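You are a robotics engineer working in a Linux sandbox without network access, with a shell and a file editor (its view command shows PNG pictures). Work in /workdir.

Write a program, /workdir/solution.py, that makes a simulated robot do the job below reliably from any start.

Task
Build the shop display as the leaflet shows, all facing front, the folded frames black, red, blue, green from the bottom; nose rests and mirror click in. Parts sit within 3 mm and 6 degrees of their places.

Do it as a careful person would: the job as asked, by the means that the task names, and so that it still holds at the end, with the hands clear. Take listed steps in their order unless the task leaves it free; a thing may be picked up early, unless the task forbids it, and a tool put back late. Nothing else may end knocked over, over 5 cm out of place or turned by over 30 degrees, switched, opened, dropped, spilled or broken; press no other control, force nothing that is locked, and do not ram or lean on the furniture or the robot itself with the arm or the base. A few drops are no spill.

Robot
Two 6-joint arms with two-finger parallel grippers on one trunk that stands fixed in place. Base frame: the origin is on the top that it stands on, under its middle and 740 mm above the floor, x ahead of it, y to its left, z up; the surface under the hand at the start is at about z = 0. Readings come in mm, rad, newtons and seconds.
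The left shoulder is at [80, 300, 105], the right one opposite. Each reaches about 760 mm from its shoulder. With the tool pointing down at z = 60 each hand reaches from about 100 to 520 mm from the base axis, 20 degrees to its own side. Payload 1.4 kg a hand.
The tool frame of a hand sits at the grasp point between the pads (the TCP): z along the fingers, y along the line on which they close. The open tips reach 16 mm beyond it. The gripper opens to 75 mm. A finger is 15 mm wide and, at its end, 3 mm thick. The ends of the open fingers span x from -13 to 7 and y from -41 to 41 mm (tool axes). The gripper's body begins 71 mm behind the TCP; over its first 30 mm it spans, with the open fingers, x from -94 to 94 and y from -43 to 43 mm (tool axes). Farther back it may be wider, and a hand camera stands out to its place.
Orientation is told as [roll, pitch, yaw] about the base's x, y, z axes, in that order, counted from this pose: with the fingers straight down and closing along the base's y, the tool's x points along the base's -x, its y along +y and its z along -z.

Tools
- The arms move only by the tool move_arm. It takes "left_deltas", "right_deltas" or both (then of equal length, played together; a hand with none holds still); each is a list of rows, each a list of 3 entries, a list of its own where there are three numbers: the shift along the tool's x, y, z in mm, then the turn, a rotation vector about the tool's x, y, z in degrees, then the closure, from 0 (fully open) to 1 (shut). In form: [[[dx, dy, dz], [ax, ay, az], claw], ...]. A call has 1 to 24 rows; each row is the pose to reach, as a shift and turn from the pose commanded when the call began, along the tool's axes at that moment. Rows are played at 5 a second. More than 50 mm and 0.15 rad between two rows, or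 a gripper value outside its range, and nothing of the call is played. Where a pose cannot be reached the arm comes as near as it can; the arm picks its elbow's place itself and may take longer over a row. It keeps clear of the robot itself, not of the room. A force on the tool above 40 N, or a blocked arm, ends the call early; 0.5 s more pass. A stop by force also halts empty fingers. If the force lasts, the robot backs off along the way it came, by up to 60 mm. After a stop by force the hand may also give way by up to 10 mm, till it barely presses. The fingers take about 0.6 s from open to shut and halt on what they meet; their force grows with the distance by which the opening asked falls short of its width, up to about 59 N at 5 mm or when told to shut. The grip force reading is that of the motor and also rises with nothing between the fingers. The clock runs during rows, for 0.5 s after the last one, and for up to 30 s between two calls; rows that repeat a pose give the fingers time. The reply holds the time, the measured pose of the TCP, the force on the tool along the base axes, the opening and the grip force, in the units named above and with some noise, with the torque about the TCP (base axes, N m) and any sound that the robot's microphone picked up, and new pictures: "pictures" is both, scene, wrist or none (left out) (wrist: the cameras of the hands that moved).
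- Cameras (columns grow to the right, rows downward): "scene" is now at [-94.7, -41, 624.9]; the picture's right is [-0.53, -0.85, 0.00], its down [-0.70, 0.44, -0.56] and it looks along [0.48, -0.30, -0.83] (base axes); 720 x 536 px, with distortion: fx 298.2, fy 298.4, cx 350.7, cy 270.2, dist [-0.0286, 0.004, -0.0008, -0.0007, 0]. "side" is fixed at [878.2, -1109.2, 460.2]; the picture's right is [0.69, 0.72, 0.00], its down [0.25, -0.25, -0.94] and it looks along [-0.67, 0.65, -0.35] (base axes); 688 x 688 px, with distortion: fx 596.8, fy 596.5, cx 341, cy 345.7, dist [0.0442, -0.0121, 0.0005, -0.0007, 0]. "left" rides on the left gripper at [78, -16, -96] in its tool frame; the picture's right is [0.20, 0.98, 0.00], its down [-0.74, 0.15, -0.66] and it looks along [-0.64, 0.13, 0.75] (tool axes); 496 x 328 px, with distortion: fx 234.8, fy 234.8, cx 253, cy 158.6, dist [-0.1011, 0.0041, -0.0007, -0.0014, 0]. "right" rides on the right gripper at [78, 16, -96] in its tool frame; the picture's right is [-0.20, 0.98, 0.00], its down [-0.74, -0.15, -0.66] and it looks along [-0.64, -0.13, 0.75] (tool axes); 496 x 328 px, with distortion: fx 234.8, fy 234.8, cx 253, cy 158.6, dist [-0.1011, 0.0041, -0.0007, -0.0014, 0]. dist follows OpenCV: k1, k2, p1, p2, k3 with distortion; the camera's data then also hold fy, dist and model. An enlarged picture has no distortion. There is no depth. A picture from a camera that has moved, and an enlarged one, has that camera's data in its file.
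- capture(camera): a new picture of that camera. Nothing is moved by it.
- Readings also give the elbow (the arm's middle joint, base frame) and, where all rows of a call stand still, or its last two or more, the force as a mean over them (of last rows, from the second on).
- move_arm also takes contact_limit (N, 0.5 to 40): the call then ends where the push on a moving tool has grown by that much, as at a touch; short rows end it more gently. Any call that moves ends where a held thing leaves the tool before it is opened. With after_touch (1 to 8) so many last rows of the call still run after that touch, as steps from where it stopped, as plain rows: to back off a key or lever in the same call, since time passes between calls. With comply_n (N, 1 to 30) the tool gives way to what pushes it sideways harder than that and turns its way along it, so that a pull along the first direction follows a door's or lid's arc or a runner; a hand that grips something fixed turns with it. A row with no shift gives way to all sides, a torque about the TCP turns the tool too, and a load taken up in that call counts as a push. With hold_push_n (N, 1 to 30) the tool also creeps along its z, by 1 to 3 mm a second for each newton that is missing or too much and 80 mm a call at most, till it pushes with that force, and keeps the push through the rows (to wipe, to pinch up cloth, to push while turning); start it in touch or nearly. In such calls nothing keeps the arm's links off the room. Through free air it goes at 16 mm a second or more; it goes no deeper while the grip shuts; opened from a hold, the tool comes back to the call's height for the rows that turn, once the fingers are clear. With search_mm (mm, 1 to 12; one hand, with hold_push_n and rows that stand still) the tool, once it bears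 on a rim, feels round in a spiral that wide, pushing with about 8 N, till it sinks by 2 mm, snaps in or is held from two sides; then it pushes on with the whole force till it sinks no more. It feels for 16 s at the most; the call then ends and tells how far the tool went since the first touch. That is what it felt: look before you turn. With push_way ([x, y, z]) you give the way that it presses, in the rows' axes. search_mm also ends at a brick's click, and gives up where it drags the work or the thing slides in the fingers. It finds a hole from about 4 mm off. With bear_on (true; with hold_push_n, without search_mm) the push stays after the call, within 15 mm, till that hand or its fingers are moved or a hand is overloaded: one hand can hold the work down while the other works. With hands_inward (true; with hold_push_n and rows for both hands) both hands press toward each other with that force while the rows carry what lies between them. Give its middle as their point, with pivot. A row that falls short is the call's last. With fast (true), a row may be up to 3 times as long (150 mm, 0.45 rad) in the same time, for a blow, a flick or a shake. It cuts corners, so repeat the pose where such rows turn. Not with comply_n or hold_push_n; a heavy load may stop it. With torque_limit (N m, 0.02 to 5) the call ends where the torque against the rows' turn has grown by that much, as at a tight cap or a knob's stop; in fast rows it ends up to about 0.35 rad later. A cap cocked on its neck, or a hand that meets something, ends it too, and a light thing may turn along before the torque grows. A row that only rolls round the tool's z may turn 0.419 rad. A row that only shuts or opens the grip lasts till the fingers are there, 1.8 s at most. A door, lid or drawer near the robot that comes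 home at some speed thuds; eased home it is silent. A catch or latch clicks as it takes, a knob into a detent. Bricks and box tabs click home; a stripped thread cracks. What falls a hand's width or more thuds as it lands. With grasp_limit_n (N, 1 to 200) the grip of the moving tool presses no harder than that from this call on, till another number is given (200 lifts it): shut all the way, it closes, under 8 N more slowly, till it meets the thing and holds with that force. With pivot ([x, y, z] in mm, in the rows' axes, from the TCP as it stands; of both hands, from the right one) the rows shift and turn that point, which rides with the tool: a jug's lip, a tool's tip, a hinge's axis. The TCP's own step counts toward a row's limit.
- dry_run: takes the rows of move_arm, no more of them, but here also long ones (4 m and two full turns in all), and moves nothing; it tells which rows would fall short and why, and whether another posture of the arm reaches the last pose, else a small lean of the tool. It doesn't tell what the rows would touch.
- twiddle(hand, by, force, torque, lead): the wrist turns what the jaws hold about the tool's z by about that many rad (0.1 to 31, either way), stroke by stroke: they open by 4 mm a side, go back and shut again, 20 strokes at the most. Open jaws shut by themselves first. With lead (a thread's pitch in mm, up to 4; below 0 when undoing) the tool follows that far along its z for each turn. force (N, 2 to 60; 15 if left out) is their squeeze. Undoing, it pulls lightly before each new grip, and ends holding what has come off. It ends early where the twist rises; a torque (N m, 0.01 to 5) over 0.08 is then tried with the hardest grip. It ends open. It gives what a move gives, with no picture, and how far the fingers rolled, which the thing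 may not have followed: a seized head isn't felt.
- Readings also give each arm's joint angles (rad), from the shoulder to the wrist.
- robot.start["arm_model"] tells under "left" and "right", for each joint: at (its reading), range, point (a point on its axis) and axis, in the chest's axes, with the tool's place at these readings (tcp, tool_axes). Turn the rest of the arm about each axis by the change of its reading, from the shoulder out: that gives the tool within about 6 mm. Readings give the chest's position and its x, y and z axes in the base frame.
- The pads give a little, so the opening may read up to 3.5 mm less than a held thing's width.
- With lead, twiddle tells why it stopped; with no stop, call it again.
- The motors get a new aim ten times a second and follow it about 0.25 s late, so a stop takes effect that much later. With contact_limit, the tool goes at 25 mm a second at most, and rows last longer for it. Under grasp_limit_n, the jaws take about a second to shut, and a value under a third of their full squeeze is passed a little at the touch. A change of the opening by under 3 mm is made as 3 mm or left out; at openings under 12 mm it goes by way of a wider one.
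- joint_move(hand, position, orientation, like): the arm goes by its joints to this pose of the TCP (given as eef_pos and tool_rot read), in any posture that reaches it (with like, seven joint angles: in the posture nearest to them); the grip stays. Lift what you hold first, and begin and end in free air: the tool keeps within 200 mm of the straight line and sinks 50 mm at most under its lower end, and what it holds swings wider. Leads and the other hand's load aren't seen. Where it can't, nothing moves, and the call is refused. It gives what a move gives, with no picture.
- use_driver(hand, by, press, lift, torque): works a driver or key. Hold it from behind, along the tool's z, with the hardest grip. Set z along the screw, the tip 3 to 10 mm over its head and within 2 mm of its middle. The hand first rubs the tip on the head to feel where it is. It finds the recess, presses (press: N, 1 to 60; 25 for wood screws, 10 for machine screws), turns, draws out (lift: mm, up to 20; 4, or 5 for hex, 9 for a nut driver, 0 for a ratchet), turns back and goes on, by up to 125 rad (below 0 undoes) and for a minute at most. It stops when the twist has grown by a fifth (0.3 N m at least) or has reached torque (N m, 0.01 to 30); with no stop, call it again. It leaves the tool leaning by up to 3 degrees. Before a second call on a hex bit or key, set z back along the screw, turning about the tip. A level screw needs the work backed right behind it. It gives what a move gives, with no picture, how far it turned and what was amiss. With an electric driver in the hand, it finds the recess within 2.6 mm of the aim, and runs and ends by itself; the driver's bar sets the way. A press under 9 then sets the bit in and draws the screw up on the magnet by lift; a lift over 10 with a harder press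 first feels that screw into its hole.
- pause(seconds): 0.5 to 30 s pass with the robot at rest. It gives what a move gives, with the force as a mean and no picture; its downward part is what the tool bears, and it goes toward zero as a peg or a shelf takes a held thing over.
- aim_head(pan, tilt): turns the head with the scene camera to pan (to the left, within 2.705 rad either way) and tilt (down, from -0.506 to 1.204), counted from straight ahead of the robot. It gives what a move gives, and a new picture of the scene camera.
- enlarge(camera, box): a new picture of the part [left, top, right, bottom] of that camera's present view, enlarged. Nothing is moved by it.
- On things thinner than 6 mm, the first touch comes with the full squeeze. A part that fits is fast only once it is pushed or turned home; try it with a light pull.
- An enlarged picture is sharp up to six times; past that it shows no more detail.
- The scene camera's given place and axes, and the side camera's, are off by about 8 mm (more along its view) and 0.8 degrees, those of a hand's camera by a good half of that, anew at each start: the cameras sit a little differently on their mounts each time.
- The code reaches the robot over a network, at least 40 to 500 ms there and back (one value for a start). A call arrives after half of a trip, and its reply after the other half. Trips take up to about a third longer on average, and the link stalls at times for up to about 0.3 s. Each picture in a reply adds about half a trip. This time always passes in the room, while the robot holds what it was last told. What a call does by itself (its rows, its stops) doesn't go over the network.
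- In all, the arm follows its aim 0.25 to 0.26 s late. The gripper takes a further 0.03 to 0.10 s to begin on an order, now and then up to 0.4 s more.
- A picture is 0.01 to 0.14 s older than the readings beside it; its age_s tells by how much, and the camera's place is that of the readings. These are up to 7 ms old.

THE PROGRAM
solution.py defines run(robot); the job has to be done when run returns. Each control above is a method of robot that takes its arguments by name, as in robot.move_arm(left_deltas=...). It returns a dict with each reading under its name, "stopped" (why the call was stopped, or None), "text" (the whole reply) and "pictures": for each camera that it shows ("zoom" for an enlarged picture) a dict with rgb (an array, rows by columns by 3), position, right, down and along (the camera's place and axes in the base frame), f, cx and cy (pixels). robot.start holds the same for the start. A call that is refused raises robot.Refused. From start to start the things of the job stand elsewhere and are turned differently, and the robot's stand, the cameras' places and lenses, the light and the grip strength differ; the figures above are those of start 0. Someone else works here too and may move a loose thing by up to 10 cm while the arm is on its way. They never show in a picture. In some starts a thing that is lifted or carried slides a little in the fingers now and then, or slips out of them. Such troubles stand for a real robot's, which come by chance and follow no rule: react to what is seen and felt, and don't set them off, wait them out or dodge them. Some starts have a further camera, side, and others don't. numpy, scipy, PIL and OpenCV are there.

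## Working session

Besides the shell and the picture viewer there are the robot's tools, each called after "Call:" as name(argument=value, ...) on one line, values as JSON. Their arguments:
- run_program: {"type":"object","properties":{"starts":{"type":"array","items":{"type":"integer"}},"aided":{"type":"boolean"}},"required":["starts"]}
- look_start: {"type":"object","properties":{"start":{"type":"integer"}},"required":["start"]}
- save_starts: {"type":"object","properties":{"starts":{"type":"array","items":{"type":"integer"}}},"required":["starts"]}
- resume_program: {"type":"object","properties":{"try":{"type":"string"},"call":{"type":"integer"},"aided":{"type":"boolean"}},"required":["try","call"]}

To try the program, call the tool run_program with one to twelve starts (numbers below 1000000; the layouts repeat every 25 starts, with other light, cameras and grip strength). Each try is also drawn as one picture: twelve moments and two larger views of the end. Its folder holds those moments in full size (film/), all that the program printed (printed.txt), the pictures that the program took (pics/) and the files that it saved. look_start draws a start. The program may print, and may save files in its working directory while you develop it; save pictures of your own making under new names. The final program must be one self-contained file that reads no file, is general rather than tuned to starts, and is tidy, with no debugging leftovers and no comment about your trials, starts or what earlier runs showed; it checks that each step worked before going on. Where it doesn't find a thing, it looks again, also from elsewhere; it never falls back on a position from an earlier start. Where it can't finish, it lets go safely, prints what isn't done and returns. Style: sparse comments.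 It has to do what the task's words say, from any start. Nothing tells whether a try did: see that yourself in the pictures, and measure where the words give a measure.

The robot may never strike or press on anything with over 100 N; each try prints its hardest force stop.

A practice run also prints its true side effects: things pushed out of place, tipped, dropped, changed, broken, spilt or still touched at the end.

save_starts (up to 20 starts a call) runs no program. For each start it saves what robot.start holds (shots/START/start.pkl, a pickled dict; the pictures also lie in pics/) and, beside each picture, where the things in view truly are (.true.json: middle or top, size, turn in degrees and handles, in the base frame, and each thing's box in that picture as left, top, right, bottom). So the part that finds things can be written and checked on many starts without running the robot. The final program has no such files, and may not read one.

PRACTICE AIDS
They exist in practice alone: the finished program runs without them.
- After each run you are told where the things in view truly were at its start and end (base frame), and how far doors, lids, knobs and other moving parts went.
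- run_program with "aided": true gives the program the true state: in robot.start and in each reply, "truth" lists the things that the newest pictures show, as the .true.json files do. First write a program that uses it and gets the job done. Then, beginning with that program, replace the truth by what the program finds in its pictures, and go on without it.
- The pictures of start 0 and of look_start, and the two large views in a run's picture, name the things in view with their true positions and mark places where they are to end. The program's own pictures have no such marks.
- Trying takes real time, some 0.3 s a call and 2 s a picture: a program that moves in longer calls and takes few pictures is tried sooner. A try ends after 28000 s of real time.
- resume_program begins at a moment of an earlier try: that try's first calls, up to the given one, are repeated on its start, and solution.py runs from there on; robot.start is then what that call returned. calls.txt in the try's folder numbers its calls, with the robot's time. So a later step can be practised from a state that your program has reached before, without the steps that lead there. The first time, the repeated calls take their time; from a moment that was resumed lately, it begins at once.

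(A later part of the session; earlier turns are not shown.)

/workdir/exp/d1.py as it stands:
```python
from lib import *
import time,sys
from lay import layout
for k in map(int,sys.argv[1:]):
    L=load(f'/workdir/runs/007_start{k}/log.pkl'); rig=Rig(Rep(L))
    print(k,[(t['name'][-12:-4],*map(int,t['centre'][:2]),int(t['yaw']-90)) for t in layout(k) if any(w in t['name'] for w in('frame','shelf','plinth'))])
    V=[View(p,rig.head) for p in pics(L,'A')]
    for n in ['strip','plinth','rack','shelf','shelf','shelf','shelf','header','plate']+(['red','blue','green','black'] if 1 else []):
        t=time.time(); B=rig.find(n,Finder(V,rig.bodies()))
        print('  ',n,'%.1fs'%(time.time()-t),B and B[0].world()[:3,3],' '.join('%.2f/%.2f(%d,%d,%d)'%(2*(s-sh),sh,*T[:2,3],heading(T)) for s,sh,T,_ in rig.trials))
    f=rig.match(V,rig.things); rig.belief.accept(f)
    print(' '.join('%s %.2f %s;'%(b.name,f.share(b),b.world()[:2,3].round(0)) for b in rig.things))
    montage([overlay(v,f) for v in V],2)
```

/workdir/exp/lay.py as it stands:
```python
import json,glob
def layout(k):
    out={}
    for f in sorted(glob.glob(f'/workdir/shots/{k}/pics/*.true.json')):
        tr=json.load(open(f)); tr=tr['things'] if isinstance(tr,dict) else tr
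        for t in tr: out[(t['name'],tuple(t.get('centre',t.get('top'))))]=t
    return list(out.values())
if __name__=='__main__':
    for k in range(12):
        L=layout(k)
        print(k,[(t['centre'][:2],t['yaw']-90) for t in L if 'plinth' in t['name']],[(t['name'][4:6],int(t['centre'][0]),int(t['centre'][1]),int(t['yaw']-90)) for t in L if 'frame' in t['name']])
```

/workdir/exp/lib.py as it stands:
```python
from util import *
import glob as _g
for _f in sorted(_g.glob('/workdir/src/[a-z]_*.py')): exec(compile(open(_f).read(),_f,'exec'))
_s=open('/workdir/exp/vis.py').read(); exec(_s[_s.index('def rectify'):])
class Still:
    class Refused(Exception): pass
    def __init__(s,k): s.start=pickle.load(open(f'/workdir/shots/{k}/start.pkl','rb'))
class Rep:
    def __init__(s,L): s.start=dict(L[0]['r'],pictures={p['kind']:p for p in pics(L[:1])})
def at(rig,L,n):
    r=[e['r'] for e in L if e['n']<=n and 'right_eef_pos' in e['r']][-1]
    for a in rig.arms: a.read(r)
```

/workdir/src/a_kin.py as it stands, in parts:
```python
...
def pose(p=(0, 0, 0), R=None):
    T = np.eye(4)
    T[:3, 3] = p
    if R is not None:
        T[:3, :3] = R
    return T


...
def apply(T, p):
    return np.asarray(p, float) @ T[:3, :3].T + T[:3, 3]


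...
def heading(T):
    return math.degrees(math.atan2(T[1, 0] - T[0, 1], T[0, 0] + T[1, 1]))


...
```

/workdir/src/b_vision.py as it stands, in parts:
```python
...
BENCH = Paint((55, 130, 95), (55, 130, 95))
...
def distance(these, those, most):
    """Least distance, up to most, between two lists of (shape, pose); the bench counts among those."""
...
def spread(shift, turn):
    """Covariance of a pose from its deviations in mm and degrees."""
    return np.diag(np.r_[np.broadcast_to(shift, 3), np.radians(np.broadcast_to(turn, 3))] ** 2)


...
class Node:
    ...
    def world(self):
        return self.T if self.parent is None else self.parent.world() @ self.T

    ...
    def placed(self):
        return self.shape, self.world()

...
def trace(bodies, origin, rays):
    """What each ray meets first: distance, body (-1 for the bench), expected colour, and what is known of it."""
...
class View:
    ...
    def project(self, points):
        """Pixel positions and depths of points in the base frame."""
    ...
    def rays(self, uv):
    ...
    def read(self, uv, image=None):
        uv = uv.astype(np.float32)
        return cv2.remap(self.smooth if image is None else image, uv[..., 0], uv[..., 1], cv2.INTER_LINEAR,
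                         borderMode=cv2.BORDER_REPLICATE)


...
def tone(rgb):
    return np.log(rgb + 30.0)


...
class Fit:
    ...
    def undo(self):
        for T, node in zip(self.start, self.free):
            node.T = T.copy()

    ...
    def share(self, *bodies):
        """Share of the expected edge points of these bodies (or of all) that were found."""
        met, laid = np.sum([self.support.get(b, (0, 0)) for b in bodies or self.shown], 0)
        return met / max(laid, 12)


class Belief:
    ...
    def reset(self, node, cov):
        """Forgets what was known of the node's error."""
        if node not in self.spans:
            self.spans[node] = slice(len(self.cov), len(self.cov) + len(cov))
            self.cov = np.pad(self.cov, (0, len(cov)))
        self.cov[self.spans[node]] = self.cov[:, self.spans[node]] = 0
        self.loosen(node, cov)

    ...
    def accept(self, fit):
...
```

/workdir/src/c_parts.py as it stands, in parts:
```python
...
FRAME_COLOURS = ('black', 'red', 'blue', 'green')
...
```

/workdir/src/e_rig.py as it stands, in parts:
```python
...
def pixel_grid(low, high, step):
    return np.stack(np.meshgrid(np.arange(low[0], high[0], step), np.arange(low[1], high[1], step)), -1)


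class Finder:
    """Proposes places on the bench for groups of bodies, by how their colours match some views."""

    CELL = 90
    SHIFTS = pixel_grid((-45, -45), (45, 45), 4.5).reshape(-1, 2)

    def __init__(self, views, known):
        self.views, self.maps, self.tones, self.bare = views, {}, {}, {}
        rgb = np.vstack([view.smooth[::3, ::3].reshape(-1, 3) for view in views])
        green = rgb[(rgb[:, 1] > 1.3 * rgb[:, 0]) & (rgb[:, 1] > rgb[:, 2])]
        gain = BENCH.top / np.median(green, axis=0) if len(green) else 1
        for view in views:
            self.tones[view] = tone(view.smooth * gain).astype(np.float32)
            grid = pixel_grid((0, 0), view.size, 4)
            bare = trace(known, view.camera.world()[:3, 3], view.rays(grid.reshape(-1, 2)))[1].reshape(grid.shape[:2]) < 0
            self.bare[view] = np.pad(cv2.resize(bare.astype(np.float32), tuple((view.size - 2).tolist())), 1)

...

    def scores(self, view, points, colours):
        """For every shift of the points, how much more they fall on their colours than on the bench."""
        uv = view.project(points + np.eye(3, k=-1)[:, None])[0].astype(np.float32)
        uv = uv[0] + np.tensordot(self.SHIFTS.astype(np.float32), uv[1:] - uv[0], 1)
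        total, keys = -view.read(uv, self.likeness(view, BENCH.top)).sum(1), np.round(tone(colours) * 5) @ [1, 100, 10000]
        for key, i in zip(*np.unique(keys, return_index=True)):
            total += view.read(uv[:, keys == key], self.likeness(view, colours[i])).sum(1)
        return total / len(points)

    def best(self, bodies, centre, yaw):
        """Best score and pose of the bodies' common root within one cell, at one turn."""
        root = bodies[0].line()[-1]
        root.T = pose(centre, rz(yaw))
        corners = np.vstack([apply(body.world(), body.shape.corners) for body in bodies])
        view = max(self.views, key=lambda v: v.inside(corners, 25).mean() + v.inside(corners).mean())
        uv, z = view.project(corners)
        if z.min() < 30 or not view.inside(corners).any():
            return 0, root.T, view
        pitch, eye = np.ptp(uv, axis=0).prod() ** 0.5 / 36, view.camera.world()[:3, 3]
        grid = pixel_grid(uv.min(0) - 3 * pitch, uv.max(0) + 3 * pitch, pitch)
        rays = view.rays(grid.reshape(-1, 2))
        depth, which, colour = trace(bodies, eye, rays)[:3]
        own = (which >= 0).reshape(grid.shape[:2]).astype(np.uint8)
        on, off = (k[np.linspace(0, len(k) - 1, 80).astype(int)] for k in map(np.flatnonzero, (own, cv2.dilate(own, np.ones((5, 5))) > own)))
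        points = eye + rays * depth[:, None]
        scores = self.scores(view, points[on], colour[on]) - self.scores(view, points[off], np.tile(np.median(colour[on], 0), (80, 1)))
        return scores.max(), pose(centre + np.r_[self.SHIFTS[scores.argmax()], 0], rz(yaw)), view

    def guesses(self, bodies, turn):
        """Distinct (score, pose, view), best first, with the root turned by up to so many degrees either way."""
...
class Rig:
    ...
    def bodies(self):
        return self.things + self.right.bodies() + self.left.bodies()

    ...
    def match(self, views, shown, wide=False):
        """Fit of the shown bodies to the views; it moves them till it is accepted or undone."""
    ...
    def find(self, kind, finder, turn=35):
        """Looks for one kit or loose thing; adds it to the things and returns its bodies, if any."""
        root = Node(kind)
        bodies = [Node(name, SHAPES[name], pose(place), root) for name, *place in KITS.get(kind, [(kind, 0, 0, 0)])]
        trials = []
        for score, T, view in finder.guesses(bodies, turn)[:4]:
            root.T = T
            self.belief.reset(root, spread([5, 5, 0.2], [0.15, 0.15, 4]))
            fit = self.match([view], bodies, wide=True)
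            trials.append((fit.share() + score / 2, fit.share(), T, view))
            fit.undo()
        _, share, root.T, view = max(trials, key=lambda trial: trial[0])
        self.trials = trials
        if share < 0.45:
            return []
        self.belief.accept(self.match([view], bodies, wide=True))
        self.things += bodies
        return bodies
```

```bash
cd /workdir; python - <<'EOF'
s=open('src/e_rig.py').read()
s=s.replace('''        rgb = np.vstack([view.smooth[::3, ::3].reshape(-1, 3) for view in views])
        green = rgb[(rgb[:, 1] > 1.3 * rgb[:, 0]) & (rgb[:, 1] > rgb[:, 2])]
        gain = BENCH.top / np.median(green, axis=0) if len(green) else 1
        for view in views:
            self.tones[view] = tone(view.smooth * gain).astype(np.float32)
''','''        for view in views:
            self.tones[view] = tone(balanced(view)).astype(np.float32)
''')
s=s.replace('''class Finder:''','''def balanced(view):
    """The picture, scaled so that the bench has its usual colour."""
    rgb = view.smooth[::3, ::3].reshape(-1, 3)
    green = rgb[(rgb[:, 1] > 1.3 * rgb[:, 0]) & (rgb[:, 1] > rgb[:, 2])]
    return view.smooth * (BENCH.top / np.median(green, axis=0) if len(green) else 1)


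def frame_colour(view, frame, bodies):
    """Name of the colour that the view shows on the frame."""
    uv = view.project(apply(frame.world(), frame.shape.corners))[0]
    low, high = np.clip([uv.min(0), uv.max(0) + 1], 0, view.size).astype(int)
    grid = pixel_grid(low, high, max(int((high - low).max()) // 160, 1))
    own = trace(bodies, view.camera.world()[:3, 3], view.rays(grid.reshape(-1, 2)))[1] == bodies.index(frame)
    core = cv2.erode(own.reshape(grid.shape[:2]).astype(np.uint8), np.ones((3, 3))) > 0
    if core.sum() < 20:
        return None
    r, g, b = np.log(balanced(view)[grid[core][:, 1], grid[core][:, 0]] + 4).T
    red, blue = np.median(r - g), np.median(b - g)
    frame.hue = red, blue, core.sum()
    return 'red' if red > 0.5 else 'blue' if blue > 0.3 else 'black' if red + blue > -0.75 else 'green'


class Finder:''')
s=s.replace('''    def scores(self, view, points, colours):
        """For every shift of the points, how much more they fall on their colours than on the bench."""
''','''    def strokes(self, view):
        """Where the view shows thin dark things."""
        if view not in self.maps:
            green = self.tones[view][..., 1]
            size = int(8 * view.f[0] / view.camera.world()[2, 3]) | 1
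            depth = cv2.morphologyEx(green, cv2.MORPH_BLACKHAT, cv2.getStructuringElement(cv2.MORPH_ELLIPSE, (size, size)))
            self.maps[view] = cv2.GaussianBlur(np.clip(depth / 0.2 - 0.3, 0, 1.6), (0, 0), size / 10) * self.bare[view]
        return self.maps[view]

    def scores(self, view, points, colours, thin):
        """For every shift of the points, how much more they fall on their colours than on the bench."""
''')
s=s.replace('''        total, keys = -view''','''        if thin:
            return view.read(uv, self.strokes(view)).mean(1)
        total, keys = -view''')
s=s.replace('''        points = eye + rays * depth[:, None]
        scores = self.scores(view, points[on], colour[on]) - self.scores(view, points[off], np.tile(np.median(colour[on], 0), (80, 1)))
''','''        points, thin = eye + rays * depth[:, None], bodies[0].name in FRAME_COLOURS
        scores = self.scores(view, points[on], colour[on], thin)
        scores -= self.scores(view, points[off], np.tile(np.median(colour[on], 0), (80, 1)), thin)
''')
old=s[s.index("        trials = []\n"):]
s=s.replace(old,'''        trials, others = [(0, 0, None, None)], [thing.placed() for thing in self.things]
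        for score, T, view in finder.guesses(bodies, turn)[:6 if kind in FRAME_COLOURS else 3]:
            root.T = T
            self.belief.reset(root, spread([5, 5, 0.2], [0.15, 0.15, 4]))
            fit = self.match([view], bodies, wide=True)
            lifted = [(body.shape, pose([0, 0, 3]) @ body.world()) for body in bodies]
            fits = frame_colour(view, bodies[0], fit.bodies) == kind if kind in FRAME_COLOURS else distance(lifted, others, 1) > 0
            print('       ', kind, '%.2f %.2f' % (score, fit.share()), root.T[:2, 3].round(), round(heading(root.T)), fits, np.round(getattr(bodies[0], 'hue', 0), 2))
            if fits and score > 0.15 and fit.share() > 0.58:
                trials.append((fit.share() + score / 2, fit.share(), T, view))
            fit.undo()
        _, share, root.T, view = max(trials, key=lambda trial: trial[0])
        if view is None:
            return []
        self.belief.accept(self.match([view], bodies, wide=True))
        self.things += bodies
        return bodies
''')
open('src/e_rig.py','w').write(s)
EOF
cd exp; sed -i "s/,' '.join('%.2f\/%.2f(%d.*$/)/" d1.py; python d1.py 0 1 3 | grep -E '^[0-9]|red|blue|green|black' | grep -v strip | awk '$3>0.45 || $2~/s$/ || /^[0-9]/'
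```

```text
0 [('splay pl', 316, -324, 0), ('isplay s', 400, -73, 0), ('square f', 275, -717, 5), ('isplay s', 336, -60, 0), ('w oval f', 434, -629, 2), ('isplay s', 274, -72, -1), (' round f', 227, -694, -11), ('isplay s', 193, -58, -2), ('square f', 362, -717, 4)]
   red 1.5s []
        blue 0.57 0.55 [ 278. -720.] 4 False [ -0.38  -0.29 507.  ]
        blue 0.33 0.69 [ 229. -695.] -12 True [ -0.63   0.56 444.  ]Traceback (most recent call last):
  File "/workdir/exp/d1.py", line 9, in <module>
    t=time.time(); B=rig.find(n,Finder(V,rig.bodies()))
                     ~~~~~~~~^^^^^^^^^^^^^^^^^^^^^^^^^^
  File "/workdir/src/e_rig.py", line 185, in find
    self.belief.accept(self.match([view], bodies, wide=True))
    ~~~~~~~~~~~~~~~~~~^^^^^^^^^^^^^^^^^^^^^^^^^^^^^^^^^^^^^^^
  File "/workdir/src/b_vision.py", line 487, in accept
    node.correct(step[span])
    ~~~~~~~~~~~~^^^^^^^^^^^^
  File "/workdir/src/b_vision.py", line 198, in correct
    self.T = moved(self.T, step)
             ~~~~~^^^^^^^^^^^^^^
  File "/workdir/src/b_vision.py", line 171, in moved
    return T @ pose(d[:3], rot(d[3:]))
           ~~^~~~~~~~~~~~~~~~~~~~~~~~~
ValueError: matmul: Input operand 0 does not have enough dimensions (has 0, gufunc core with signature (n?,k),(k,m?)->(n?,m?) requires 1)
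```

```bash
cd /workdir; python - <<'EOF'
s=open('src/e_rig.py').read()
s=s.replace('''        _, share, root.T, view = max(trials, key=lambda trial: trial[0])
        if view is None:
            return []
''','''        if not trials:
            return []
        _, root.T, view = max(trials, key=lambda trial: trial[0])
''').replace("[(0, 0, None, None)], [thing","[], [thing").replace("score / 2, fit.share(), T, view","score / 2, T, view")
open('src/e_rig.py','w').write(s)
EOF
cd exp; (python d1.py 0 1 3 > /tmp/a.txt & python d1.py 6 9 11 > /tmp/b.txt; wait); cat /tmp/a.txt /tmp/b.txt | grep -E '^[0-9]|red|blue|green|black' | grep -v strip | awk '($3>0.55 && $2!~/s$/) || $3=="[]" || /^[0-9]/' | cut -c1-250; grep -h '^strip' /tmp/a.txt /tmp/b.txt | tr ';' '\n' | awk '{print $1}' | sort | uniq -c | tr '\n' ' '
```

```text
0 [('splay pl', 316, -324, 0), ('isplay s', 400, -73, 0), ('square f', 275, -717, 5), ('isplay s', 336, -60, 0), ('w oval f', 434, -629, 2), ('isplay s', 274, -72, -1), (' round f', 227, -694, -11), ('isplay s', 193, -58, -2), ('square f', 362, -717,
   red 1.4s []
        blue 0.33 0.69 [ 229. -695.] -12 True [ -0.63   0.56 444.  ]
        green 0.63 0.82 [ 277. -720.] 4 False [ -0.31  -0.27 491.  ]
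        green 0.40 0.70 [ 363. -719.] 3 True [ -1.21  -0.65 618.  ]
        black 0.62 0.83 [ 277. -719.] 4 True [ -0.31  -0.27 491.  ]
1 [('splay pl', 313, -344, 0), ('isplay s', 420, -84, -9), ('square f', 236, -670, -1), ('isplay s', 325, -82, -2), ('w oval f', 430, -654, 0), ('isplay s', 262, -60, 0), (' round f', 193, -688, 1), ('isplay s', 188, -67, 3), ('square f', 331, -733, 
   red 1.8s []
        blue 0.51 0.72 [ 196. -683.] 2 True [ -0.46   0.42 780.  ]
        green 0.36 0.94 [ 333. -728.] -30 True [  -0.97   -0.52 1256.  ]
        green 0.24 0.59 [ 432. -644.] 1 False [  0.76  -0.22 250.  ]
        black 0.25 0.56 [ 431. -644.] 1 False [  0.75  -0.22 241.  ]
   black 1.3s []
3 [('splay pl', 308, -345, -3), ('isplay s', 413, -79, 2), ('square f', 183, -691, -15), ('isplay s', 328, -63, 1), ('w oval f', 421, -715, 23), ('isplay s', 255, -45, 4), (' round f', 237, -717, 1), ('isplay s', 171, -66, -3), ('square f', 330, -725
        red 0.57 0.87 [ 412. -713.] 23 True [  0.75  -0.19 408.  ]
   blue 1.8s []
        green 0.62 0.87 [ 173. -691.] -15 False [ -0.28  -0.23 889.  ]
        green 0.45 0.69 [ 319. -722.] 16 True [ -0.91  -0.5  544.  ]
        black 0.60 0.81 [ 172. -690.] -15 True [ -0.27  -0.24 906.  ]
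6 [('splay pl', 305, -325, 2), ('isplay s', 403, -73, 0), ('square f', 269, -733, 13), ('isplay s', 333, -79, -2), ('w oval f', 402, -738, 6), ('isplay s', 256, -68, 3), (' round f', 188, -692, 12), ('isplay s', 188, -60, 0), ('square f', 363, -665, 
        red 0.52 0.78 [ 425. -727.] 7 True [  0.89  -0.2  513.  ]
        blue 0.50 0.81 [ 211. -685.] 13 True [ -0.51   0.45 715.  ]
        green 0.55 0.74 [ 291. -723.] 14 False [ -0.32  -0.24 448.  ]
        green 0.35 0.67 [ 384. -655.] 1 True [ -1.08  -0.58 672.  ]
        green 0.35 0.56 [ 282. -740.] 28 True [ -0.6   -0.28 256.  ]
        black 0.57 0.88 [ 291. -723.] 13 True [ -0.32  -0.24 459.  ]
9 [('splay pl', 266, -331, -1), ('isplay s', 410, -67, 6), ('square f', 261, -698, -19), ('isplay s', 329, -76, -5), ('w oval f', 420, -723, -5), ('isplay s', 256, -74, 2), (' round f', 185, -686, 4), ('isplay s', 188, -82, 1), ('square f', 362, -673
        red 0.53 0.85 [ 413. -710.] -6 True [  0.92  -0.2  592.  ]
        blue 0.51 0.81 [ 178. -672.] 3 True [ -0.53   0.49 818.  ]
        green 0.41 0.92 [ 254. -686.] -20 False [ -0.33  -0.25 534.  ]
        green 0.36 0.77 [ 355. -661.] -13 True [ -1.03  -0.59 880.  ]
        black 0.42 0.80 [ 253. -686.] -20 True [ -0.31  -0.26 503.  ]
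11 [('splay pl', 285, -345, -1), ('isplay s', 432, -50, -3), ('square f', 308, -711, 3), ('isplay s', 340, -110, 5), ('w oval f', 416, -703, 28), ('isplay s', 259, -69, 2), (' round f', 203, -668, -7), ('isplay s', 195, -48, 0), ('square f', 271, -73
        red 0.52 0.72 [ 432. -699.] 29 True [  0.65  -0.18 459.  ]
        blue 0.35 0.70 [ 219. -667.] -6 True [ -0.55   0.45 483.  ]
        green 0.57 0.79 [ 326. -709.] 3 False [ -0.33  -0.24 609.  ]
   green 2.1s []
        black 0.57 0.79 [ 326. -709.] 3 True [ -0.33  -0.24 614.  ]
      6        5 black       5 blue       5 green      12 header       6 mirror      12 panel      12 plate       6 plinth       6 rack       4 red      24 rest      24 shelf       6 strip 
```

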